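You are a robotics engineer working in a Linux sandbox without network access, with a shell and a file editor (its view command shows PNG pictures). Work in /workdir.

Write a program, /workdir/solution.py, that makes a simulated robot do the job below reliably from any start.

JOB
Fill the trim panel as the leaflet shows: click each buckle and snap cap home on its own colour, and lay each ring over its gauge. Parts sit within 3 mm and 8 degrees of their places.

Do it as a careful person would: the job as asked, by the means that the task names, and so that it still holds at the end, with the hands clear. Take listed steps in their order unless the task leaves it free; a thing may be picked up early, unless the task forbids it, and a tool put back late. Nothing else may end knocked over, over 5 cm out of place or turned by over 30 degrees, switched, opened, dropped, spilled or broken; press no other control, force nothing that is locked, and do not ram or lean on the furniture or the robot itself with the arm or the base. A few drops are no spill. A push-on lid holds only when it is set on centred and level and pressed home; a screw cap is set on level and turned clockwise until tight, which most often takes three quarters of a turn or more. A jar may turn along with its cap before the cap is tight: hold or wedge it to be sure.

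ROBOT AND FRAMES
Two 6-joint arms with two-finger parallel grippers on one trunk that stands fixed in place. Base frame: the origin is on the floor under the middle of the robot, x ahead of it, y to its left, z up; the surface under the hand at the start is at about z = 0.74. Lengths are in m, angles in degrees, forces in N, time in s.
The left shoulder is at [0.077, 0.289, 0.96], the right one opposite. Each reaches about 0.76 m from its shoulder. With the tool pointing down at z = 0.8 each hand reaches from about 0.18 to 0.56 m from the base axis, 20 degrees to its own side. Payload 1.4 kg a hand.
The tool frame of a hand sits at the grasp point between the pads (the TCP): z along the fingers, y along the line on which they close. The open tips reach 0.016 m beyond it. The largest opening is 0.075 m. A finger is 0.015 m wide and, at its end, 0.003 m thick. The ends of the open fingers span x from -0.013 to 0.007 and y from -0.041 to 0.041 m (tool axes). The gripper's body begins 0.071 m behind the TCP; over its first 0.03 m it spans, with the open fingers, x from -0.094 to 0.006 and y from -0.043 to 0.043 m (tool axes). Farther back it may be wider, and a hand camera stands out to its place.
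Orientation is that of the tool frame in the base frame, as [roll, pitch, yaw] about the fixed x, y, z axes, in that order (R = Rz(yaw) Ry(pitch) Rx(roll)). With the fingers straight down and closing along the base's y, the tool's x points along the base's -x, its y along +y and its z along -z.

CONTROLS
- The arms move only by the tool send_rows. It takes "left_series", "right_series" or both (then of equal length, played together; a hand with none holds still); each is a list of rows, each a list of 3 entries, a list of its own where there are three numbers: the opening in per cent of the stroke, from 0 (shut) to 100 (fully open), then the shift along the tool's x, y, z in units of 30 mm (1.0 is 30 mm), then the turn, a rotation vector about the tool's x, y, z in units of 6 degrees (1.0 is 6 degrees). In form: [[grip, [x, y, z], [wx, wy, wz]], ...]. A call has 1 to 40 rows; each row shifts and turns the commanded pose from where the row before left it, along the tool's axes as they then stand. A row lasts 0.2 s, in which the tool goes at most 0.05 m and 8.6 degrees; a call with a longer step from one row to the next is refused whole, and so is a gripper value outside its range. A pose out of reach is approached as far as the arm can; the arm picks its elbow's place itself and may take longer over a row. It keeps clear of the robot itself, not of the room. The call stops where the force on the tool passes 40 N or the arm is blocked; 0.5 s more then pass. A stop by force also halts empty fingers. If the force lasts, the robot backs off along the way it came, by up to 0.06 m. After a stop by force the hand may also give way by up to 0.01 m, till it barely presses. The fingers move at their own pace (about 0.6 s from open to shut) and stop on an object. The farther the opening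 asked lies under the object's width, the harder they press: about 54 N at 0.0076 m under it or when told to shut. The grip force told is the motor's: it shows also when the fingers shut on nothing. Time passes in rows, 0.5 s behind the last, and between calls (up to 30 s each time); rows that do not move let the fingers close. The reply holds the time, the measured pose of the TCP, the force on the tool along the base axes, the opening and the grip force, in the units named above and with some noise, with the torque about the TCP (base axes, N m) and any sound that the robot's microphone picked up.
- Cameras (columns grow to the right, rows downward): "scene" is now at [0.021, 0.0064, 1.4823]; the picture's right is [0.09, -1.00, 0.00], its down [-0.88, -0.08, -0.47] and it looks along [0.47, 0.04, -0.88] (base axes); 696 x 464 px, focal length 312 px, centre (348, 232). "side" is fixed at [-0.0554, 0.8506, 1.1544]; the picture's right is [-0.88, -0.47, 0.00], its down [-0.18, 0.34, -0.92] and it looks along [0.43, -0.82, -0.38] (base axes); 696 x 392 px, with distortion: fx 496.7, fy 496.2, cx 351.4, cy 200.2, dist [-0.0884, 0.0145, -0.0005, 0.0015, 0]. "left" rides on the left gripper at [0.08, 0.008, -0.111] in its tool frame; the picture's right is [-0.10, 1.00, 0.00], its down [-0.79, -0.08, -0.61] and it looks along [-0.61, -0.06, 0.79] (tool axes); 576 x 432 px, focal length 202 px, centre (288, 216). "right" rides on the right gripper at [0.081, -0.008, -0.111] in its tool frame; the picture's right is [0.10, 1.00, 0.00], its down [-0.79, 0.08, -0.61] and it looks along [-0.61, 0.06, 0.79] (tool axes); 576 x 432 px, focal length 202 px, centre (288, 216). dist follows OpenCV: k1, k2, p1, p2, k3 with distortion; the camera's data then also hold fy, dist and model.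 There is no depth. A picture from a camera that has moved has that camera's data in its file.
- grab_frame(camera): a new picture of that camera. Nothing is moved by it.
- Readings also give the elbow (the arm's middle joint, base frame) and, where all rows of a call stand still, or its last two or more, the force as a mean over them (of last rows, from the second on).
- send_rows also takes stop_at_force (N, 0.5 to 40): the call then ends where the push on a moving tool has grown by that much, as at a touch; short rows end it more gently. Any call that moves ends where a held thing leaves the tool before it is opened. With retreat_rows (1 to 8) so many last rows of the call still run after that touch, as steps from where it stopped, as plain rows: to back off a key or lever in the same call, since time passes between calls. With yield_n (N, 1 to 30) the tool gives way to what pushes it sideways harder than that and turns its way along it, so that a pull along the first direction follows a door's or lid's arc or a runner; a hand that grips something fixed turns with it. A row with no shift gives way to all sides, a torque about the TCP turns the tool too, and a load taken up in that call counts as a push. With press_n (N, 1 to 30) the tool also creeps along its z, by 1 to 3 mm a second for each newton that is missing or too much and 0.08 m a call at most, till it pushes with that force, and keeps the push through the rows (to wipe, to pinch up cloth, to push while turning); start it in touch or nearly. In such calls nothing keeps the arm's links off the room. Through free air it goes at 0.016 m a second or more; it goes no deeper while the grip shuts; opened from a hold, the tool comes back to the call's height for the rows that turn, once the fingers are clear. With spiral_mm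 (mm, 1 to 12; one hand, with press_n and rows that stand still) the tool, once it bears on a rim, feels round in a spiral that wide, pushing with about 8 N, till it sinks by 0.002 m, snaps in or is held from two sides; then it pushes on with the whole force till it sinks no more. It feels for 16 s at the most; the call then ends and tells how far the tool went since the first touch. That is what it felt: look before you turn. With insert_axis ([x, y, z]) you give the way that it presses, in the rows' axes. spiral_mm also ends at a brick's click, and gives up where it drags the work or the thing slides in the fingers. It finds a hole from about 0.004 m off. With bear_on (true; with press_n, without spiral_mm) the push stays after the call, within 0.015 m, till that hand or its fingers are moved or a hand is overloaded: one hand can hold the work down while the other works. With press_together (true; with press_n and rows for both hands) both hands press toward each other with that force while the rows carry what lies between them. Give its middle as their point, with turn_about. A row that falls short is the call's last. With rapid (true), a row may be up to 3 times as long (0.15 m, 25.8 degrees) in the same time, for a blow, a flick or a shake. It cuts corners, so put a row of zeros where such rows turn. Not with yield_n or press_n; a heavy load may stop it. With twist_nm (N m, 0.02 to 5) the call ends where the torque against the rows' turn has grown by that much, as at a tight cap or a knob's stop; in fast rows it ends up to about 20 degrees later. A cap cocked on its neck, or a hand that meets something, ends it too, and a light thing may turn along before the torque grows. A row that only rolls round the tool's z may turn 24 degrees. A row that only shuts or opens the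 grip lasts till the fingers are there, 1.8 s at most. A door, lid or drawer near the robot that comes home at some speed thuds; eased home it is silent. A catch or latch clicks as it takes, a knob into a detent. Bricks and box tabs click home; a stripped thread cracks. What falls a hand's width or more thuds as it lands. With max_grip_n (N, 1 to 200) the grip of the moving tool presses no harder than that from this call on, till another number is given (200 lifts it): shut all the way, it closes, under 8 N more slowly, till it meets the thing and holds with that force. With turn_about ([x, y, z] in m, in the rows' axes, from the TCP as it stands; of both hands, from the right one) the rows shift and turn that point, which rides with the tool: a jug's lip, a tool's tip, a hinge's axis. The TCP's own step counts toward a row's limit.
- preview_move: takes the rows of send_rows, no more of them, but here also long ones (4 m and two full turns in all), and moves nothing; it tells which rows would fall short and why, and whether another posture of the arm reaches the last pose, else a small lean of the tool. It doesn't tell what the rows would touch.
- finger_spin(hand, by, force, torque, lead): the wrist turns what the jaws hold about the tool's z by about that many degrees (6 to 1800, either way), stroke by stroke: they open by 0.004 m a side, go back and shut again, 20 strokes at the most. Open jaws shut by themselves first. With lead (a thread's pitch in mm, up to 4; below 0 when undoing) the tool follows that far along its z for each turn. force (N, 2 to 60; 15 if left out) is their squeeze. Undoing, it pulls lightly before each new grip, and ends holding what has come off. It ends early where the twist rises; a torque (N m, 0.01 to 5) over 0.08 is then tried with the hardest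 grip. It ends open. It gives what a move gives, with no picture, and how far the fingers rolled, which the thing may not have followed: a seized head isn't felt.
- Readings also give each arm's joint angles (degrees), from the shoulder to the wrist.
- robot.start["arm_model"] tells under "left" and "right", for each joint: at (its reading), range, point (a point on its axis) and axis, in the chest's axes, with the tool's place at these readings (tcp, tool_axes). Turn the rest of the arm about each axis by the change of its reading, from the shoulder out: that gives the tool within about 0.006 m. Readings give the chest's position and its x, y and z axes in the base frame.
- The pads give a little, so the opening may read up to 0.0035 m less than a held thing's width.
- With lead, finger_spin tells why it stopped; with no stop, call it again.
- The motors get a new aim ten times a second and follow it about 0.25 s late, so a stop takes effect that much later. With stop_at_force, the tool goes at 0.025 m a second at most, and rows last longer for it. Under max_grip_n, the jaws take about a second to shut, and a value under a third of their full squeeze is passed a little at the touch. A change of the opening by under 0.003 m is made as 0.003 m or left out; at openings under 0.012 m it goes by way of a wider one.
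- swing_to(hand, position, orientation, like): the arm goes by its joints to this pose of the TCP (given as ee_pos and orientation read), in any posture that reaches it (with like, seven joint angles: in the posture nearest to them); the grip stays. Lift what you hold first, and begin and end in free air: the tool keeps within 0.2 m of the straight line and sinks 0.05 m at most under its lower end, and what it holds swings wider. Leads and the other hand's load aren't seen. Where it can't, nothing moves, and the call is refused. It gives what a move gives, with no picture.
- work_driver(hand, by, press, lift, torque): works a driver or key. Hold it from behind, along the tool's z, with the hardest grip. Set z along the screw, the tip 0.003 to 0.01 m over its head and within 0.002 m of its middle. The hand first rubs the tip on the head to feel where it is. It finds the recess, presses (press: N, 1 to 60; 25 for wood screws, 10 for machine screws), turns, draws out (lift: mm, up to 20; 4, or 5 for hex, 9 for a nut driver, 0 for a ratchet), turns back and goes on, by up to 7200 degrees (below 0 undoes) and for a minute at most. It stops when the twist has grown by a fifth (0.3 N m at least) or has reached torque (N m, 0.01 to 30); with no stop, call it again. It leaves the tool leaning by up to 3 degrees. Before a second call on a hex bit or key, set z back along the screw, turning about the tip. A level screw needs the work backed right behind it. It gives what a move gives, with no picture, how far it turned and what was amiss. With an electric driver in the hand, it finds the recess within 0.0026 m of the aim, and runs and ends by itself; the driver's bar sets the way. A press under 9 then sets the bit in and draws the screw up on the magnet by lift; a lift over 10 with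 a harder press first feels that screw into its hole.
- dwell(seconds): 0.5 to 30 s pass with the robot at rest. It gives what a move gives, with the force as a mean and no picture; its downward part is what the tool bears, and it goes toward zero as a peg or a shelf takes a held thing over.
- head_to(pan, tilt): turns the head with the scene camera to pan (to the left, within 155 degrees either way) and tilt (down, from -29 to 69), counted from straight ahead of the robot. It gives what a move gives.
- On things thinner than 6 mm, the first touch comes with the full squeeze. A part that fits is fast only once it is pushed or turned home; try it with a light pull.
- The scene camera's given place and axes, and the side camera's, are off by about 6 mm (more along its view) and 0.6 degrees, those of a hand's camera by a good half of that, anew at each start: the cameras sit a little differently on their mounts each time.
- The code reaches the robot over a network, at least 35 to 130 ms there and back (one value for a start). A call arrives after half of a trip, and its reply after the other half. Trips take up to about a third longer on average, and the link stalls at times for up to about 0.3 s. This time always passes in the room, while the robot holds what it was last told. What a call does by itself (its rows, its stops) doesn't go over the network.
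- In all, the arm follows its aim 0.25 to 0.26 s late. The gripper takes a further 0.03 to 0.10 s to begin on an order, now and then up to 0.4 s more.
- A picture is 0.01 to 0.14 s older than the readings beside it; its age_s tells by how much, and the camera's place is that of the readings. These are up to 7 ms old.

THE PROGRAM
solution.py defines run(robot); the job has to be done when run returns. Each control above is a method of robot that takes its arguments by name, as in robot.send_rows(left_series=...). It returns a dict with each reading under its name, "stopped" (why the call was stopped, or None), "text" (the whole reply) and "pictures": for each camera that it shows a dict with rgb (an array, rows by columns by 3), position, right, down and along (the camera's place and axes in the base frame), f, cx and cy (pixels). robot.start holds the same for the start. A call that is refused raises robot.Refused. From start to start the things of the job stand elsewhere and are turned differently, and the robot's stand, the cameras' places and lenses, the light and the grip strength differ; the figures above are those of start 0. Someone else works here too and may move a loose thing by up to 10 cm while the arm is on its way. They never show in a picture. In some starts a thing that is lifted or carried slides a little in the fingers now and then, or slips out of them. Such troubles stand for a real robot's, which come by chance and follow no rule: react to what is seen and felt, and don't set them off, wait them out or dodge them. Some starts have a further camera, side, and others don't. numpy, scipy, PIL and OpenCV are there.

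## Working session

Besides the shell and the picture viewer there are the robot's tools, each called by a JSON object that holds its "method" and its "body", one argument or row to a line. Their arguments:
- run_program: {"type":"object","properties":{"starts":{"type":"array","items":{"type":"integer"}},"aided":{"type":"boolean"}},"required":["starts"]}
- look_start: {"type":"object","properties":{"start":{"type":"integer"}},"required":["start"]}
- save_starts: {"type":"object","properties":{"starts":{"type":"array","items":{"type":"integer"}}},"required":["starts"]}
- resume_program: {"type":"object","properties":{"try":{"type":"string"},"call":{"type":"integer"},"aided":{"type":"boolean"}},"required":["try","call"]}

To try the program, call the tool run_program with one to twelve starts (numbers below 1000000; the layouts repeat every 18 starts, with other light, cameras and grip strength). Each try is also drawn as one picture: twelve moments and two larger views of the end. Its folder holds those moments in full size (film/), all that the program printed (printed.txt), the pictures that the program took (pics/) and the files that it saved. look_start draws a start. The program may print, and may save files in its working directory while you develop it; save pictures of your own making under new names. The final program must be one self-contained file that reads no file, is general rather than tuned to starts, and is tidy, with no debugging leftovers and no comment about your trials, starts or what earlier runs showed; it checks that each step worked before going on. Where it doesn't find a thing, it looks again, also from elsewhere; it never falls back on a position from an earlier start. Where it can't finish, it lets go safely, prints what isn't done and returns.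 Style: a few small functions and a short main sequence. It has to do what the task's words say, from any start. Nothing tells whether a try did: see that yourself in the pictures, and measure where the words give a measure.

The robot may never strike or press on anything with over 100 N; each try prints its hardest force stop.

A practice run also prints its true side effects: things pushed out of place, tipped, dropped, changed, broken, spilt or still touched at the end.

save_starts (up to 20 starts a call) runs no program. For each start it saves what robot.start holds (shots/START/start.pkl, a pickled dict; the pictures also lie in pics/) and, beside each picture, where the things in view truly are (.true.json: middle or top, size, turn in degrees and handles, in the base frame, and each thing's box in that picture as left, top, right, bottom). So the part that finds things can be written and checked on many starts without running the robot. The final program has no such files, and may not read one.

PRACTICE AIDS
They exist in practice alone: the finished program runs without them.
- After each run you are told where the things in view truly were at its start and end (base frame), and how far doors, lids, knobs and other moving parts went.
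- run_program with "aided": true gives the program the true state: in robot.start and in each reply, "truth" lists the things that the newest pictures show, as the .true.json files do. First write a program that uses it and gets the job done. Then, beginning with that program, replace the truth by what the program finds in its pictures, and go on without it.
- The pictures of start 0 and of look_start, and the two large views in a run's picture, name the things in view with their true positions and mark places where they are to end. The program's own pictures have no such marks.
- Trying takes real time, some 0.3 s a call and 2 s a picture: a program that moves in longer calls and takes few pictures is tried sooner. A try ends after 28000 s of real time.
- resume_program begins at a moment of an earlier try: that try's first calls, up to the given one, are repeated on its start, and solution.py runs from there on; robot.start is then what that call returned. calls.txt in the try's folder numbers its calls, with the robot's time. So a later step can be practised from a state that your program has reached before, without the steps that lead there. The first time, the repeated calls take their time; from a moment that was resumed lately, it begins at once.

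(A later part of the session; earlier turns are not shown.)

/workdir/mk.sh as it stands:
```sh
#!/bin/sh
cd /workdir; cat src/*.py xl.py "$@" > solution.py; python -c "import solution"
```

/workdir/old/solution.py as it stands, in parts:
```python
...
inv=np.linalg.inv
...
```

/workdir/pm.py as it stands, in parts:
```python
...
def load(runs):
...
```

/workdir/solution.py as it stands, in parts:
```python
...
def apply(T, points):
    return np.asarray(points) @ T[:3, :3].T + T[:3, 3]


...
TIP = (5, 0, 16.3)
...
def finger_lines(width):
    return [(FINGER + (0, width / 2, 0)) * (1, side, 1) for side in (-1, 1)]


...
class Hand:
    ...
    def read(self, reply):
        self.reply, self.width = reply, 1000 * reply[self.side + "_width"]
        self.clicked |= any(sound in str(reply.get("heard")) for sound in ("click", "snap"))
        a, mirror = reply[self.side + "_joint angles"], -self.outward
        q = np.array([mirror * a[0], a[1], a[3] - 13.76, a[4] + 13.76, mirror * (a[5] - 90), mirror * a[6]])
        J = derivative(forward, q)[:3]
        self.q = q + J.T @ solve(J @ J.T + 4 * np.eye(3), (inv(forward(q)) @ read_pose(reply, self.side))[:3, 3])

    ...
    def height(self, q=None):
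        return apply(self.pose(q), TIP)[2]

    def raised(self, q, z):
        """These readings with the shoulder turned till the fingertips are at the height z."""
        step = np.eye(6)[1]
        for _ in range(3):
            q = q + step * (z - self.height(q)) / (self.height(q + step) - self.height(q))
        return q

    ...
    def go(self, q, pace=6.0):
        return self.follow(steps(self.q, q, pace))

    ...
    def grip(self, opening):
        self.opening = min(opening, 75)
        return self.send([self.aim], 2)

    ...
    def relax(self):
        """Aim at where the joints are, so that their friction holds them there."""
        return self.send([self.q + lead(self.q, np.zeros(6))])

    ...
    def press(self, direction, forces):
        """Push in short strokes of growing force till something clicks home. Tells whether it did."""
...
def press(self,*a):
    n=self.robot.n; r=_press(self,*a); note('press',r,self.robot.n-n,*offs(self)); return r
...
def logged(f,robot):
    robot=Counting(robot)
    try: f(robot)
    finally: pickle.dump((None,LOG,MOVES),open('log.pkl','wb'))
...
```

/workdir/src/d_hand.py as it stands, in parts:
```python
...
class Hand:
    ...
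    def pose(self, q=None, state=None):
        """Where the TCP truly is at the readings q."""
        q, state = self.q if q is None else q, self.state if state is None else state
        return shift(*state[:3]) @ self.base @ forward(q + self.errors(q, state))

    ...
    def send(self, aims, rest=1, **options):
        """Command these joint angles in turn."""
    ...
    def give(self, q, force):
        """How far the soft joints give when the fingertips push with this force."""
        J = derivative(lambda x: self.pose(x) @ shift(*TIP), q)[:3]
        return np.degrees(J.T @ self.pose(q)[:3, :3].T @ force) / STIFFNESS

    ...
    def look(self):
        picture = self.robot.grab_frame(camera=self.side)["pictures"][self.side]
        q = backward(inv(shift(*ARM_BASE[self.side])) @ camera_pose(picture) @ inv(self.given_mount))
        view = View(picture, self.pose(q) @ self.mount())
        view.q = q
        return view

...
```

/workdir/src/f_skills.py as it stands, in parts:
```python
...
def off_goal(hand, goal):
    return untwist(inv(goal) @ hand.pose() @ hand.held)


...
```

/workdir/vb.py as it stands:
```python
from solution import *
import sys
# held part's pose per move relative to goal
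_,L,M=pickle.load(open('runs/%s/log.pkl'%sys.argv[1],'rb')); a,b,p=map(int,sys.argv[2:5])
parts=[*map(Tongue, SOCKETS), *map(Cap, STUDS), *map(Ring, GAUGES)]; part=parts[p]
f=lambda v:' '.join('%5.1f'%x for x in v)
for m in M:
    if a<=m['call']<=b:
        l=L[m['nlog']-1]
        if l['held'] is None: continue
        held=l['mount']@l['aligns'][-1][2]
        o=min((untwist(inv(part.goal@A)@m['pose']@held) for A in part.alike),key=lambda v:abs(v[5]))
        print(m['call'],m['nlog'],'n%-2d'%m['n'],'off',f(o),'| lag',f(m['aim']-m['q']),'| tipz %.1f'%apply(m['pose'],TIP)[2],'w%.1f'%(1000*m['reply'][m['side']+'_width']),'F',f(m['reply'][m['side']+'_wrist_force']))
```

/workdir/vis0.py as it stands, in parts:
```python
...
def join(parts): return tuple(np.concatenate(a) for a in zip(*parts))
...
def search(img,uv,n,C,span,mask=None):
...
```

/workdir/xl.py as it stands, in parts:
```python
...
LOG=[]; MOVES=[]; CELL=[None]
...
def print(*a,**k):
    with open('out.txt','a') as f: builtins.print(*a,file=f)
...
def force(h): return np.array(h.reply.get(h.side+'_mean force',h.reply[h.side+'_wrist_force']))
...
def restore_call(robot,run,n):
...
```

```bash
cd /workdir; python vb.py 031_start37 372 384 6 | cut -c1-170; python vb.py 031_start41 84 93 1 | cut -c1-170; cat > x13.py <<'E'

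def tr(h,kind,P):
    h.look(); ts=[t for t in LOG[-1]['pic']['truth'] if kind in t['name']]
    t=min(ts,key=lambda x:norm(1000*np.array(x['centre'])[:2]-P[:2])); return t['centre'],t['yaw'],t['tilt']
def probe(robot,run,n,hi,pi,direction,forces):
    cell=restore_call(robot,run,n); h=cell.hands[hi]; part=cell.parts[pi]; P=(cell.panel@part.goal)[:3,3]; kind=part.name.split()[1]
    goal=min((part.goal@A for A in part.alike),key=lambda g:abs(off_goal(h,g)[5])); h.clicked=False
    q=h.q.copy(); builtins.print('start',off_goal(h,goal),tr(h,kind,P),force(h))
    for f in forces:
        h.send([q+h.give(q,f*np.array(direction))],3)
        builtins.print(f,off_goal(h,goal),tr(h,kind,P),force(h),h.clicked,h.aim-h.q,(h.reply['stopped'] or '')[:60],h.width,len(LOG)-1)
        if h.clicked: break
E
cp x13.py x13a.py; echo "def run(robot): logged(lambda r: probe(r,'031_start37',376,0,6,(0,0,-1),(5,10,14,18,22,26,30,34)),robot)" >> x13a.py; ./mk.sh x13a.py
```

```text
372 65 n2  off   1.5   0.9   8.3   0.2   0.1   0.2 | lag  -0.0  -0.1  -0.3  -0.0   0.1  -0.0 | tipz 13.2 w18.6 F   2.3  -1.3   0.1
373 65 n2  off   1.4   0.6   8.1   0.1   0.1   0.1 | lag   0.0  -0.1  -0.3  -0.0   0.1   0.0 | tipz 13.0 w18.6 F  -4.3   2.4  -1.3
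374 65 n2  off   1.5   0.2   8.2  -0.0   0.1   0.1 | lag   0.0  -0.1  -0.3   0.0   0.0   0.1 | tipz 13.1 w18.6 F  -0.5   0.3  -0.3
376 66 n1  off  -0.2  -0.5   0.9  -0.1   1.1   0.0 | lag   0.0   1.9  -0.3   0.5   0.0  -0.0 | tipz 5.6 w18.6 F  -1.3   0.2   2.5
377 66 n1  off  -0.7  -0.9  -0.6  -0.2   1.2   0.0 | lag   0.0   2.0  -0.3  -0.0   0.1   0.0 | tipz 4.1 w18.6 F  -5.8   1.5   3.1
378 66 n1  off  -0.5  -0.8  -0.6  -0.2   1.2   0.0 | lag  -0.0   2.1  -0.3   0.1   0.0  -0.0 | tipz 4.1 w18.6 F   0.7   0.8   4.5
379 66 n1  off  -0.4  -0.8  -0.8  -0.2   1.2   0.0 | lag  -0.0   2.2  -0.3   0.0   0.0  -0.0 | tipz 4.0 w18.6 F  -0.3   0.9   4.8
380 66 n1  off  -0.4  -0.2  -0.9  -0.2   1.2   0.1 | lag  -0.1   2.3  -0.3   0.0  -0.1   0.0 | tipz 3.8 w18.6 F  -3.2   2.3   4.9
381 66 n1  off  -0.0  -0.0  -0.8  -0.2   1.1   0.1 | lag  -0.0   2.5  -0.3   0.1   0.0  -0.1 | tipz 3.9 w18.6 F  -4.6   2.5   4.3
382 66 n3  off   0.8   0.5  -0.5  -0.1   0.8   0.1 | lag  -0.1   1.2   0.3   1.3  -0.1   0.0 | tipz 4.3 w18.6 F  -0.7  -0.4   2.8
383 66 n3  off   0.3   1.1  -1.6  -0.1   0.8   0.2 | lag  -0.1   1.2   0.4   1.3  -0.0  -0.0 | tipz 3.1 w18.6 F  -0.2   0.5   3.8
384 66 n3  off  -0.7   1.1  -2.4  -0.0   0.5   0.2 | lag   0.2   1.8  -0.8   2.2   0.0   0.0 | tipz 2.3 w18.6 F  -9.6   4.7   1.8
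85 19 n1  off -29.8  -0.4   3.4   0.1  -3.6  -0.6 | lag   0.0   1.8  -0.3  -0.0  -0.0   0.0 | tipz 3.2 w35.0 F  -1.1   1.4   3.0
86 19 n1  off -31.4   0.6  -0.2   0.3  -3.2  -0.6 | lag   0.0   1.5  -0.3  -0.0  -0.0  -0.0 | tipz -0.2 w35.0 F  -3.7   2.6   2.2
87 19 n10 off  -0.7   1.4  -0.4   0.2  -1.8   0.3 | lag   0.7   1.5  -0.5   0.3  -1.1   0.8 | tipz -0.0 w35.0 F -11.4   4.2   1.6
88 19 n3  off   0.0   1.2  -0.4   0.1  -1.9   0.3 | lag   0.5  -0.2  -0.6  -2.8  -1.6   0.1 | tipz -0.0 w35.0 F  -3.2   0.3   0.2
89 19 n3  off   0.8   0.8  -0.5  -0.0  -2.1   0.3 | lag   0.5  -0.2  -0.9  -2.9  -1.7  -0.0 | tipz -0.2 w35.0 F  -6.6   3.8   0.8
90 19 n3  off   0.8   0.9  -0.3  -0.1  -2.2   0.3 | lag   0.5  -0.2  -0.7  -3.1  -1.7  -0.0 | tipz -0.1 w35.0 F  -2.4  -0.5  -0.1
91 19 n3  off   1.6   1.1   0.1  -0.2  -2.4   0.4 | lag   0.5  -0.1  -0.8  -2.9  -1.7   0.1 | tipz 0.3 w35.0 F  -0.4  -0.6  -0.8
92 19 n13 off  -3.3  -0.9   1.9  -0.9  -5.5   0.6 | lag  -1.3  -2.0   1.7   4.6   2.9  -1.2 | tipz 1.1 w35.0 F  14.2  -7.0  -3.2
93 19 n11 off  -4.4  -1.5   1.8  -0.8  -5.5   0.4 | lag  -1.8  -1.8   1.7   6.7   4.5  -1.4 | tipz 1.0 w35.0 F  14.0  -3.8  -3.8
```

{"method": "resume_program", "body": {
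  "try": "031_start37",
  "call": 381,
  "aided": true
}}

```text
start 37: the program ran to its end; ended at 663 s after 17 calls; force stops 0; side effects: tb snap yellow is still touched; picture: runs/032_start37/film.png
truly, at the start (base frame, m): round ring middle [0.561, -0.463, 0.757], turned -81.0 degrees; d-shaped ring middle [0.465, -0.389, 0.757], turned -81.0 degrees; square ring middle [0.629, -0.363, 0.757], turned -81.0 degrees; triangle ring middle [0.483, -0.475, 0.757], turned -81.0 degrees; oval ring middle [0.547, -0.376, 0.757], turned -81.0 degrees; buckle tongue middle [0.497, 0.284, 0.746], turned -79.0 degrees; buckle tongue middle [0.41, 0.157, 0.746], turned -104.0 degrees; buckle tongue middle [0.689, 0.185, 0.746], turned -113.0 degrees; buckle tongue middle [0.69, 0.27, 0.746], turned -117.0 degrees; buckle tongue middle [0.405, 0.27, 0.746], turned -57.0 degrees; buckle tongue middle [0.492, 0.161, 0.746], turned -70.0 degrees; snap cap middle [0.37, 0.017, 0.745], turned 36.0 degrees; snap cap middle [0.468, 0.414, 0.745], turned 123.0 degrees; snap cap middle [0.381, -0.548, 0.745], turned -143.0 degrees; snap cap middle [0.334, 0.236, 0.745], turned 174.0 degrees; snap cap middle [0.703, -0.005, 0.745], turned -117.0 degrees
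truly, at the end (base frame, m): round ring middle [0.561, -0.463, 0.757], turned -81.0 degrees; d-shaped ring middle [0.465, -0.389, 0.757], turned -81.0 degrees; square ring middle [0.629, -0.363, 0.757], turned -81.0 degrees; triangle ring middle [0.483, -0.475, 0.757], turned -81.0 degrees; oval ring middle [0.547, -0.376, 0.757], turned -81.0 degrees; buckle tongue middle [0.462, 0.065, 0.754], turned -90.0 degrees; buckle tongue middle [0.462, -0.001, 0.754], turned -90.0 degrees; buckle tongue middle [0.462, -0.067, 0.754], turned -90.0 degrees; buckle tongue middle [0.462, -0.133, 0.754], turned -90.0 degrees; buckle tongue middle [0.462, -0.199, 0.754], turned -90.0 degrees; buckle tongue middle [0.462, -0.265, 0.754], turned -90.0 degrees; snap cap middle [0.563, 0.065, 0.756], turned 51.0 degrees; snap cap middle [0.468, 0.414, 0.745], turned 123.0 degrees; snap cap middle [0.381, -0.548, 0.745], turned -143.0 degrees; snap cap middle [0.334, 0.236, 0.745], turned 174.0 degrees; snap cap middle [0.703, -0.005, 0.745], turned -117.0 degrees
start [ 0.5 -0.2  1.  -0.1  0.9  0. ] ([0.563, 0.065, 0.757], 51.0, 0) [-1.3  0.2  2.5]
5 [-0.4  0.  -1.5 -0.1  1.2  0.1] ([0.563, 0.065, 0.757], 51.0, 0) [ 2.1 -0.8  6. ] False [-0.   1.6  1.1  1.8 -0.1  0. ]  18.599999999999998 1
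10 [-0.5  0.2 -2.5 -0.1  1.2  0.1] ([0.563, 0.065, 0.757], 51.0, 0) [ 1.1 -0.8 10.5] False [-0.1  3.4  2.   3.5 -0.2 -0.1]  18.599999999999998 2
14 [-0.7 -0.  -3.8 -0.1  1.2  0.1] ([0.563, 0.065, 0.756], 51.0, 0) [ 2.8 -1.3 15.2] False [-0.   4.8  2.7  4.9 -0.2 -0.1]  18.599999999999998 3
18 [-1.3 -0.8 -5.1 -0.1  1.3 -0. ] ([0.563, 0.065, 0.756], 51.0, 0) [ 1.3 -0.6 18.5] False [ 0.   6.2  3.4  6.4 -0.3 -0.1]  18.599999999999998 4
22 [-3.  -0.4 -6.6 -0.2  1.7  0.1] ([0.563, 0.065, 0.756], 51.0, 0) [-1.8  0.8 21.6] False [-0.1  7.7  4.1  7.3 -0.5 -0.1]  18.599999999999998 5
26 [ -6.2  -1.  -11.   -0.2   2.5   0. ] ([0.563, 0.065, 0.756], 51.0, 0) [-5.1  2.1 25.6] False [-0.   8.8  5.1  8.3 -0.5 -0.1]  18.599999999999998 6
30 [-1.9 -0.5 -4.6 -0.2  1.5  0. ] ([0.563, 0.065, 0.756], 51.0, 0) [-4.2  2.8 27.6] False [0. 0. 0. 0. 0. 0.] stopped in row 3 (left hand): the arm was blocked (hand on s 18.599999999999998 7
34 [-0.8 -0.2 -3.7 -0.1  0.6  0.1] ([0.563, 0.065, 0.756], 51.0, 1) [-2.8  1.7 30.6] False [0. 0. 0. 0. 0. 0.] stopped in row 7 (left hand): the arm was blocked (hand on s 18.599999999999998 8
```

```bash
cd /workdir; python - <<'E'
import pickle,cv2,numpy as np
_,L,M=pickle.load(open('runs/032_start37/log.pkl','rb'))
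ims=[cv2.resize(L[i]['pic']['rgb'][150:250,238:338,::-1],None,fx=4,fy=4,interpolation=cv2.INTER_CUBIC) for i in (0,2,4,6)]
cv2.imwrite('v/a.png',np.hstack(ims))
print([t for t in L[0]['pic']['truth'] if 'cap' in t['name']][0]); print([t for t in L[6]['pic']['truth'] if 'cap' in t['name']][0])
print(M[-3]['reply']['text'])
E
```

```text
{'name': 'snap cap', 'centre': [0.563, 0.065, 0.757], 'size': [0.02, 0.02, 0.01], 'yaw': 51.0, 'tilt': 0, 'foot_top_z': [0.752, 0.762]}
{'name': 'snap cap', 'centre': [0.563, 0.065, 0.756], 'size': [0.02, 0.02, 0.01], 'yaw': 51.0, 'tilt': 0, 'foot_top_z': [0.751, 0.761]}
time_s: 659.7
left_ee_pos: [0.5537, 0.0642, 0.7604]
left_orientation: [-178.5, 25.9, 152.7]
left_wrist_force: [-5.2, 2.5, 25.8]
left_mean force: [-5.06, 2.08, 25.62]
left_wrist_torque: [0.04, -0.14, 0.02]
left_width: 0.0186
left_gripper_force: 51.0
left_joint angles: [24.9, 60.1, 0.0, 66.0, 28.1, 87.4, -2.1]
left_elbow: [0.286, 0.195, 1.092]
right_ee_pos: [0.1605, -0.4949, 0.9172]
right_orientation: [-179.7, 0.0, 117.7]
right_wrist_force: [2.2, -2.4, -1.0]
right_mean force: [1.69, -2.24, -0.37]
right_wrist_torque: [-0.08, 0.02, -0.04]
right_width: 0.049
right_gripper_force: 0.1
right_joint angles: [-62.5, -0.1, 0.0, 119.1, 60.9, 90.3, -0.2]
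right_elbow: [0.0689, -0.317, 1.2241]
left joints allow a turn about the tool's z of: [120.0, -120.0]
chest position: [-0.0004, -0.0, 0.9601]
chest axes: [[1.0, 0.0, 0.0005], [0.0, 1.0, 0.0], [-0.0005, 0.0, 1.0]]
head pan, tilt: [0.0, 58.0]
```

View /workdir/v/a.png

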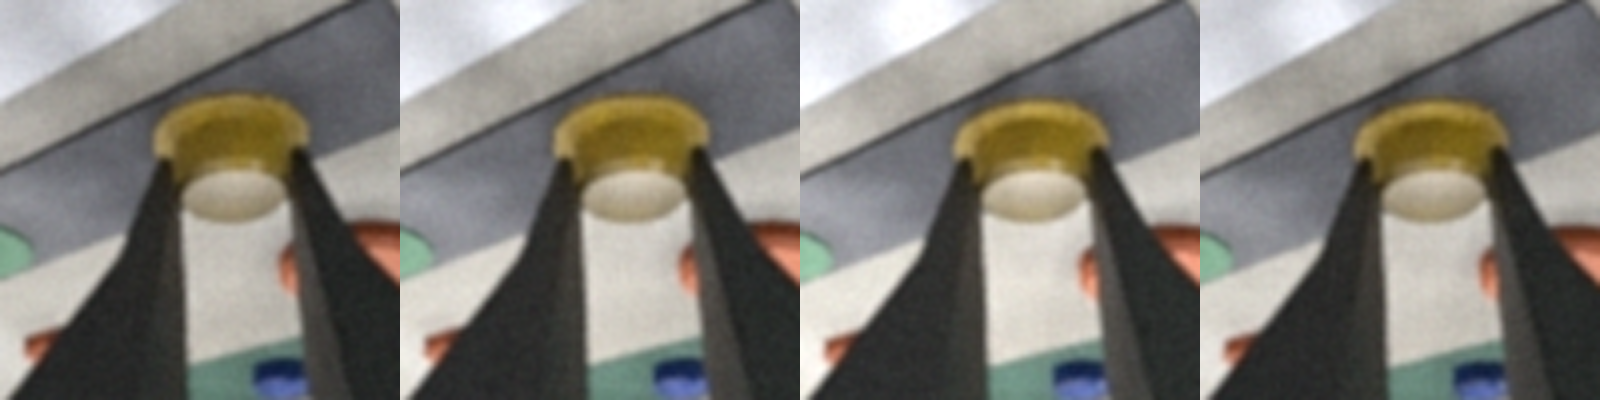

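```bash
cd /workdir; cat > t.py <<'E'
from solution import *
import glob,re
rows=[]
for d in sorted(glob.glob('runs/031_start*')):
    _,L,M=pickle.load(open(d+'/log.pkl','rb'))
    for b in open(d+'/out.txt').read().split('== ')[1:]:
        name=' '.join(b.split()[:2])
        if 'buckle' not in name or 'press' not in b: continue
        pl=re.search(r'plan (\w+) cost \d+ tilt (\d+)',b); pr=re.search(r'press (\w+) (\d+) \[(.*?)\] tip (\S+)',b)
        pre=b[:pr.start()]; i=int(re.findall(r' (\d+):\d+/',pre)[-1]); l=L[i]; held=l['mount']@l['aligns'][-1][2]
        F=apply(inv(held),finger_lines(35)[0]); edge=F[3:]; 
        front=np.interp(11,edge[:,2],edge[:,0]); tipz=apply(inv(held),TIP)[2]
        rows.append((pr[1],int(pr[2]),d[-2:],name[:3],pl[1][0],int(pl[2]),round(front,1),round(tipz,1)))
for k in sorted(set(r[:2] for r in rows)):
    print(k,' '.join('%s%s%s%d(%.0f,%.1f)'%r[2:] for r in rows if r[:2]==k))
E
python t.py; cp x13.py x13a.py; cat >> x13a.py <<'E'
def job(robot):
    cell=restore_call(robot,'031_start37',376); h=cell.hands[0]; h.read(robot.start)
    h.relax(); h.grip(26); h.go(h.raised(h.q,h.height()+3),2); h.relax(); h.grip(0); builtins.print(h.height(),h.width); h.look(); h.clicked=False
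    n=robot.n; builtins.print(h.press((0,0,-1),(12,19,25,31)),robot.n-n)
def run(robot): logged(job,robot)
E
./mk.sh x13a.py
```

```text
('False', 4) 36blul4(-0,1.5) 36blal4(-1,2.2) 38redl6(0,2.5) 41redl6(-2,1.0) 41grel26(-4,0.7) 41blar4(-1,2.4) 41yelr4(-1,1.5) 42yelr4(-1,0.7) 44yelr16(-4,1.1) 45whil34(-5,1.7) 51blul30(-6,1.0) 51blal28(-1,-0.3) 52whil38(-6,2.1)
('True', 1) 36yell20(-4,2.0) 39whil14(-4,0.5)
('True', 2) 36redl2(-2,2.0) 36whil4(-0,1.2) 37blul6(-2,1.6) 37redl14(-3,1.2) 37whir6(-2,0.6) 37grel40(-5,1.5) 37blar4(-2,1.8) 37yelr4(-1,2.1) 38blul4(-0,2.3) 38whil4(-1,0.7) 38grel12(-1,1.3) 39blul6(-1,2.4) 39redl6(-2,1.8) 39blal16(-4,1.8) 39yell36(-7,2.5) 40grel14(-2,0.9) 40blal10(-2,2.0) 41whil20(-4,0.4) 42redl16(-4,1.4) 42whil38(-5,0.4) 42grel40(-6,1.7) 42blar8(-2,1.3) 44redl16(-5,1.1) 44whil26(-5,1.5) 45blul16(-1,0.9) 45grer10(-2,1.7) 49blul10(-2,0.4) 49redl16(-5,3.2) 49grel34(-6,0.5) 49yelr4(0,1.7) 51redl6(-1,0.4) 51whil34(-7,0.6) 51grel18(-3,0.6) 51yell38(-7,1.0) 52blul8(-1,2.4) 52redl6(-3,0.9) 52blal12(-2,1.0)
('True', 3) 36grel4(-1,1.5) 39grel10(-1,0.3) 40blul6(-0,0.6) 40redl6(-3,2.4) 40whil32(-7,2.9) 40yell24(-6,1.6) 41blul6(-1,0.9) 42blul10(-2,0.3) 44blul12(-2,1.1) 44grel36(-6,1.9) 45redl24(-4,1.4) 49whil24(-5,2.4) 49blar6(-0,0.5)
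('True', 4) 44blar16(1,-0.9) 45yelr36(-5,1.4) 52grel32(-6,0.8) 52yell24(-6,2.7)
```

{"method": "resume_program", "body": {
  "try": "031_start37",
  "call": 381,
  "aided": true
}}

```text
start 37: the program ran to its end; ended at 664 s after 10 calls; force stops 0; side effects: tb snap yellow is still touched; picture: runs/033_start37/film.png
truly, at the start (base frame, m): round ring middle [0.561, -0.463, 0.757], turned -81.0 degrees; d-shaped ring middle [0.465, -0.389, 0.757], turned -81.0 degrees; square ring middle [0.629, -0.363, 0.757], turned -81.0 degrees; triangle ring middle [0.483, -0.475, 0.757], turned -81.0 degrees; oval ring middle [0.547, -0.376, 0.757], turned -81.0 degrees; buckle tongue middle [0.497, 0.284, 0.746], turned -79.0 degrees; buckle tongue middle [0.41, 0.157, 0.746], turned -104.0 degrees; buckle tongue middle [0.689, 0.185, 0.746], turned -113.0 degrees; buckle tongue middle [0.69, 0.27, 0.746], turned -117.0 degrees; buckle tongue middle [0.405, 0.27, 0.746], turned -57.0 degrees; buckle tongue middle [0.492, 0.161, 0.746], turned -70.0 degrees; snap cap middle [0.37, 0.017, 0.745], turned 36.0 degrees; snap cap middle [0.468, 0.414, 0.745], turned 123.0 degrees; snap cap middle [0.381, -0.548, 0.745], turned -143.0 degrees; snap cap middle [0.334, 0.236, 0.745], turned 174.0 degrees; snap cap middle [0.703, -0.005, 0.745], turned -117.0 degrees
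truly, at the end (base frame, m): round ring middle [0.561, -0.463, 0.757], turned -81.0 degrees; d-shaped ring middle [0.465, -0.389, 0.757], turned -81.0 degrees; square ring middle [0.629, -0.363, 0.757], turned -81.0 degrees; triangle ring middle [0.483, -0.475, 0.757], turned -81.0 degrees; oval ring middle [0.547, -0.376, 0.757], turned -81.0 degrees; buckle tongue middle [0.462, 0.065, 0.754], turned -90.0 degrees; buckle tongue middle [0.462, -0.001, 0.754], turned -90.0 degrees; buckle tongue middle [0.462, -0.067, 0.754], turned -90.0 degrees; buckle tongue middle [0.462, -0.133, 0.754], turned -90.0 degrees; buckle tongue middle [0.462, -0.199, 0.754], turned -90.0 degrees; buckle tongue middle [0.462, -0.265, 0.754], turned -90.0 degrees; snap cap middle [0.563, 0.065, 0.757], turned 51.0 degrees; snap cap middle [0.468, 0.414, 0.745], turned 123.0 degrees; snap cap middle [0.381, -0.548, 0.745], turned -143.0 degrees; snap cap middle [0.334, 0.236, 0.745], turned 174.0 degrees; snap cap middle [0.703, -0.005, 0.745], turned -117.0 degrees
4.527564403141113 18.599999999999998
False 4
```

```bash
cd /workdir; cp x13.py x13a.py; cat >> x13a.py <<'E'
def job(robot):
    cell=restore_call(robot,'031_start37',376); h=cell.hands[0]; h.read(robot.start); P=(cell.panel@cell.parts[6].goal)[:3,3]
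    p=lambda *a: builtins.print(*a,'tip',apply(h.pose(),TIP),'w',h.width,tr(h,'cap',P),h.clicked)
    h.clicked=False
    h.relax(); p('relaxed'); h.grip(26); p('open')
    h.go(h.raised(h.q,9),2); p('raised')
    h.grip(0); p('shut')
    for f in (10,14,18,24,30):
        h.press((0,0,-1),(f,)); p(f)
        if h.clicked: break
def run(robot): logged(job,robot)
E
./mk.sh x13a.py
```

```text
(no output)
```

{"method": "resume_program", "body": {
  "try": "031_start37",
  "call": 381,
  "aided": true
}}

```text
start 37: the program ran to its end; ended at 666 s after 18 calls; force stops 0; side effects: tb snap yellow is still touched; picture: runs/034_start37/film.png
truly, at the start (base frame, m): round ring middle [0.561, -0.463, 0.757], turned -81.0 degrees; d-shaped ring middle [0.465, -0.389, 0.757], turned -81.0 degrees; square ring middle [0.629, -0.363, 0.757], turned -81.0 degrees; triangle ring middle [0.483, -0.475, 0.757], turned -81.0 degrees; oval ring middle [0.547, -0.376, 0.757], turned -81.0 degrees; buckle tongue middle [0.497, 0.284, 0.746], turned -79.0 degrees; buckle tongue middle [0.41, 0.157, 0.746], turned -104.0 degrees; buckle tongue middle [0.689, 0.185, 0.746], turned -113.0 degrees; buckle tongue middle [0.69, 0.27, 0.746], turned -117.0 degrees; buckle tongue middle [0.405, 0.27, 0.746], turned -57.0 degrees; buckle tongue middle [0.492, 0.161, 0.746], turned -70.0 degrees; snap cap middle [0.37, 0.017, 0.745], turned 36.0 degrees; snap cap middle [0.468, 0.414, 0.745], turned 123.0 degrees; snap cap middle [0.381, -0.548, 0.745], turned -143.0 degrees; snap cap middle [0.334, 0.236, 0.745], turned 174.0 degrees; snap cap middle [0.703, -0.005, 0.745], turned -117.0 degrees
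truly, at the end (base frame, m): round ring middle [0.561, -0.463, 0.757], turned -81.0 degrees; d-shaped ring middle [0.465, -0.389, 0.757], turned -81.0 degrees; square ring middle [0.629, -0.363, 0.757], turned -81.0 degrees; triangle ring middle [0.483, -0.475, 0.757], turned -81.0 degrees; oval ring middle [0.547, -0.376, 0.757], turned -81.0 degrees; buckle tongue middle [0.462, 0.065, 0.754], turned -90.0 degrees; buckle tongue middle [0.462, -0.001, 0.754], turned -90.0 degrees; buckle tongue middle [0.462, -0.067, 0.754], turned -90.0 degrees; buckle tongue middle [0.462, -0.133, 0.754], turned -90.0 degrees; buckle tongue middle [0.462, -0.199, 0.754], turned -90.0 degrees; buckle tongue middle [0.462, -0.265, 0.754], turned -90.0 degrees; snap cap middle [0.563, 0.065, 0.757], turned 50.0 degrees; snap cap middle [0.468, 0.414, 0.745], turned 123.0 degrees; snap cap middle [0.381, -0.548, 0.745], turned -143.0 degrees; snap cap middle [0.334, 0.236, 0.745], turned 174.0 degrees; snap cap middle [0.703, -0.005, 0.745], turned -117.0 degrees
relaxed tip [ 17.8 166.4   4.8] w 18.599999999999998 ([0.563, 0.065, 0.757], 51.0, 0) False
open tip [ 18.3 166.1   5. ] w 25.6 ([0.563, 0.065, 0.757], 51.0, 0) False
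raised tip [ 19.1 165.9   4.9] w 25.6 ([0.563, 0.065, 0.757], 51.0, 0) False
shut tip [ 19.2 166.    5.1] w 18.599999999999998 ([0.563, 0.065, 0.758], 51.0, 0) False
10 tip [ 18.2 166.8   2.2] w 18.599999999999998 ([0.563, 0.065, 0.757], 51.0, 0) False
14 tip [ 18.3 166.6   2.2] w 18.599999999999998 ([0.563, 0.065, 0.757], 51.0, 0) False
18 tip [ 17.9 166.7   1.8] w 18.599999999999998 ([0.563, 0.065, 0.757], 50.0, 1) False
24 tip [ 18.2 167.1   1.7] w 18.599999999999998 ([0.563, 0.065, 0.757], 50.0, 1) False
30 tip [ 18.  167.2   1.5] w 18.599999999999998 ([0.563, 0.065, 0.757], 50.0, 1) False
```

```bash
cd /workdir; cp x13.py x13a.py; cat >> x13a.py <<'E'
def job(robot):
    cell=restore_call(robot,'031_start37',376); h=cell.hands[0]; h.read(robot.start); P=(cell.panel@cell.parts[6].goal)[:3,3]
    p=lambda *a: builtins.print(*a,'tip',apply(h.pose(),TIP),'w%.1f'%h.width,tr(h,'cap',P)[0][2],h.clicked,h.aim-h.q)
    h.clicked=False
    h.relax(); h.grip(26); h.go(h.raised(h.q,9),2); p('raised')
    while h.height()<8: h.send([h.aim-0.2*np.eye(6)[1]]); p('more')
    h.relax(); h.grip(0); p('shut')
    for f in (10,14,18,24,30):
        h.press((0,0,-1),(f,)); p(f)
        if h.clicked: break
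def run(robot): logged(job,robot)
E
./mk.sh x13a.py
```

```text
(no output)
```

{"method": "resume_program", "body": {
  "try": "031_start37",
  "call": 381,
  "aided": true
}}

```text
start 37: the program ran to its end; ended at 666 s after 23 calls; force stops 0; side effects: tb snap yellow is still touched; picture: runs/035_start37/film.png
truly, at the start (base frame, m): round ring middle [0.561, -0.463, 0.757], turned -81.0 degrees; d-shaped ring middle [0.465, -0.389, 0.757], turned -81.0 degrees; square ring middle [0.629, -0.363, 0.757], turned -81.0 degrees; triangle ring middle [0.483, -0.475, 0.757], turned -81.0 degrees; oval ring middle [0.547, -0.376, 0.757], turned -81.0 degrees; buckle tongue middle [0.497, 0.284, 0.746], turned -79.0 degrees; buckle tongue middle [0.41, 0.157, 0.746], turned -104.0 degrees; buckle tongue middle [0.689, 0.185, 0.746], turned -113.0 degrees; buckle tongue middle [0.69, 0.27, 0.746], turned -117.0 degrees; buckle tongue middle [0.405, 0.27, 0.746], turned -57.0 degrees; buckle tongue middle [0.492, 0.161, 0.746], turned -70.0 degrees; snap cap middle [0.37, 0.017, 0.745], turned 36.0 degrees; snap cap middle [0.468, 0.414, 0.745], turned 123.0 degrees; snap cap middle [0.381, -0.548, 0.745], turned -143.0 degrees; snap cap middle [0.334, 0.236, 0.745], turned 174.0 degrees; snap cap middle [0.703, -0.005, 0.745], turned -117.0 degrees
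truly, at the end (base frame, m): round ring middle [0.561, -0.463, 0.757], turned -81.0 degrees; d-shaped ring middle [0.465, -0.389, 0.757], turned -81.0 degrees; square ring middle [0.629, -0.363, 0.757], turned -81.0 degrees; triangle ring middle [0.483, -0.475, 0.757], turned -81.0 degrees; oval ring middle [0.547, -0.376, 0.757], turned -81.0 degrees; buckle tongue middle [0.462, 0.065, 0.754], turned -90.0 degrees; buckle tongue middle [0.462, -0.001, 0.754], turned -90.0 degrees; buckle tongue middle [0.462, -0.067, 0.754], turned -90.0 degrees; buckle tongue middle [0.462, -0.133, 0.754], turned -90.0 degrees; buckle tongue middle [0.462, -0.199, 0.754], turned -90.0 degrees; buckle tongue middle [0.462, -0.265, 0.754], turned -90.0 degrees; snap cap middle [0.563, 0.065, 0.756], turned 51.0 degrees; snap cap middle [0.468, 0.414, 0.745], turned 123.0 degrees; snap cap middle [0.381, -0.548, 0.745], turned -143.0 degrees; snap cap middle [0.334, 0.236, 0.745], turned 174.0 degrees; snap cap middle [0.703, -0.005, 0.745], turned -117.0 degrees
raised tip [ 19.4 166.    5.1] w25.6 0.757 False [-0.  -2.2 -0.5  0.3  0.  -0. ]
more tip [ 19.  165.8   5.4] w25.6 0.757 False [ 0.  -2.4 -0.6  0.2 -0.   0. ]
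more tip [ 19.4 166.1   5.6] w25.6 0.757 False [-0.  -2.6 -0.5  0.3 -0.  -0.1]
more tip [ 19.5 165.4   5.8] w25.6 0.757 False [ 0.  -2.8 -0.5  0.3  0.1  0. ]
more tip [ 19.6 165.4   6.1] w25.6 0.757 False [ 0.  -2.9 -0.5  0.3  0.1  0. ]
more tip [ 19.8 166.    6.6] w25.6 0.757 False [-0.1 -3.1 -0.6  0.2 -0.   0. ]
more tip [ 21.2 165.4  10.3] w25.6 0.757 False [-0.1 -2.8 -0.5  0.3 -0.   0. ]
shut tip [ 21.5 165.7  10.2] w18.4 0.757 False [-0.  -0.2 -0.3  0.1  0.  -0. ]
10 tip [ 21.6 165.9   9.5] w18.4 0.757 False [-0.   1.   0.6  1.2 -0.1 -0.1]
14 tip [ 21.1 166.    8.3] w18.4 0.756 True [ 0.1  1.1  0.4  1.3 -0.1  0. ]
```

```bash
cd /workdir; cp x13.py x13a.py; echo "def run(robot): logged(lambda r: probe(r,'031_start41',87,0,1,(1,0,-0.08),(8,14,18,22,26,30,34,38)),robot)" >> x13a.py; ./mk.sh x13a.py
```

```text
(no output)
```

{"method": "resume_program", "body": {
  "try": "031_start41",
  "call": 87,
  "aided": true
}}

```text
start 41: the program ran to its end; ended at 156 s after 9 calls; force stops 0; side effects: tb buckle red is still touched; picture: runs/036_start41/film.png
truly, at the start (base frame, m): round ring middle [0.574, -0.466, 0.757], turned -84.0 degrees; d-shaped ring middle [0.483, -0.388, 0.757], turned -84.0 degrees; square ring middle [0.647, -0.37, 0.757], turned -84.0 degrees; triangle ring middle [0.496, -0.475, 0.757], turned -84.0 degrees; oval ring middle [0.565, -0.379, 0.757], turned -84.0 degrees; buckle tongue middle [0.488, 0.306, 0.746], turned -83.0 degrees; buckle tongue middle [0.395, 0.234, 0.746], turned -94.0 degrees; buckle tongue middle [0.598, 0.221, 0.746], turned -117.0 degrees; buckle tongue middle [0.562, 0.347, 0.746], turned -83.0 degrees; buckle tongue middle [0.407, 0.366, 0.746], turned -97.0 degrees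; buckle tongue middle [0.504, 0.227, 0.746], turned -94.0 degrees; snap cap middle [0.396, -0.176, 0.745], turned -96.0 degrees; snap cap middle [0.422, 0.292, 0.745], turned -53.0 degrees; snap cap middle [0.705, -0.267, 0.745], turned -97.0 degrees; snap cap middle [0.366, 0.111, 0.745], turned 88.0 degrees; snap cap middle [0.365, 0.148, 0.745], turned 178.0 degrees
truly, at the end (base frame, m): round ring middle [0.574, -0.466, 0.757], turned -84.0 degrees; d-shaped ring middle [0.483, -0.388, 0.757], turned -84.0 degrees; square ring middle [0.647, -0.37, 0.757], turned -84.0 degrees; triangle ring middle [0.496, -0.475, 0.757], turned -84.0 degrees; oval ring middle [0.565, -0.379, 0.757], turned -84.0 degrees; buckle tongue middle [0.462, 0.115, 0.754], turned -90.0 degrees; buckle tongue middle [0.462, 0.049, 0.754], turned -90.0 degrees; buckle tongue middle [0.598, 0.221, 0.746], turned -117.0 degrees; buckle tongue middle [0.562, 0.347, 0.746], turned -83.0 degrees; buckle tongue middle [0.407, 0.366, 0.746], turned -97.0 degrees; buckle tongue middle [0.504, 0.227, 0.746], turned -94.0 degrees; snap cap middle [0.396, -0.176, 0.745], turned -96.0 degrees; snap cap middle [0.705, -0.267, 0.745], turned -97.0 degrees; snap cap middle [0.366, 0.111, 0.745], turned 88.0 degrees; snap cap middle [0.365, 0.148, 0.745], turned 178.0 degrees; snap cap middle [0.39, 0.025, 0.745], turned 6.0 degrees
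start [-2.1  2.  -0.7  0.3 -1.5  0.1] ([0.46, 0.049, 0.754], -89.0, 91) [-11.4   4.2   1.6]
8 [ 1.5  1.6  0.3  0.1 -2.2  0.4] ([0.461, 0.049, 0.754], -89.0, 91) [-10.4   2.2  -0. ] False [ 1.3 -0.7 -1.5 -7.9 -4.2  0.2]  35.0 1
14 [ 3.   2.4  0.7  0.1 -2.4  0.5] ([0.461, 0.049, 0.754], -89.0, 91) [-12.    0.7  -1. ] False [  2.2  -1.3  -2.7 -14.   -7.4   0.2]  35.0 2
18 [ 1.4  2.4  0.2  0.  -2.1  0.5] ([0.461, 0.049, 0.754], -89.0, 91) [-16.5   0.6  -1.2] False [0. 0. 0. 0. 0. 0.] stopped in row 4 (left hand): the arm was blocked; the comma 35.0 3
22 [ 1.9  2.3  0.4 -0.  -2.1  0.4] ([0.462, 0.049, 0.754], -90.0, 90) [-19.2   0.2  -2.2] True [0. 0. 0. 0. 0. 0.] stopped in row 7 (left hand): the arm was blocked (hand on s 35.0 4
```

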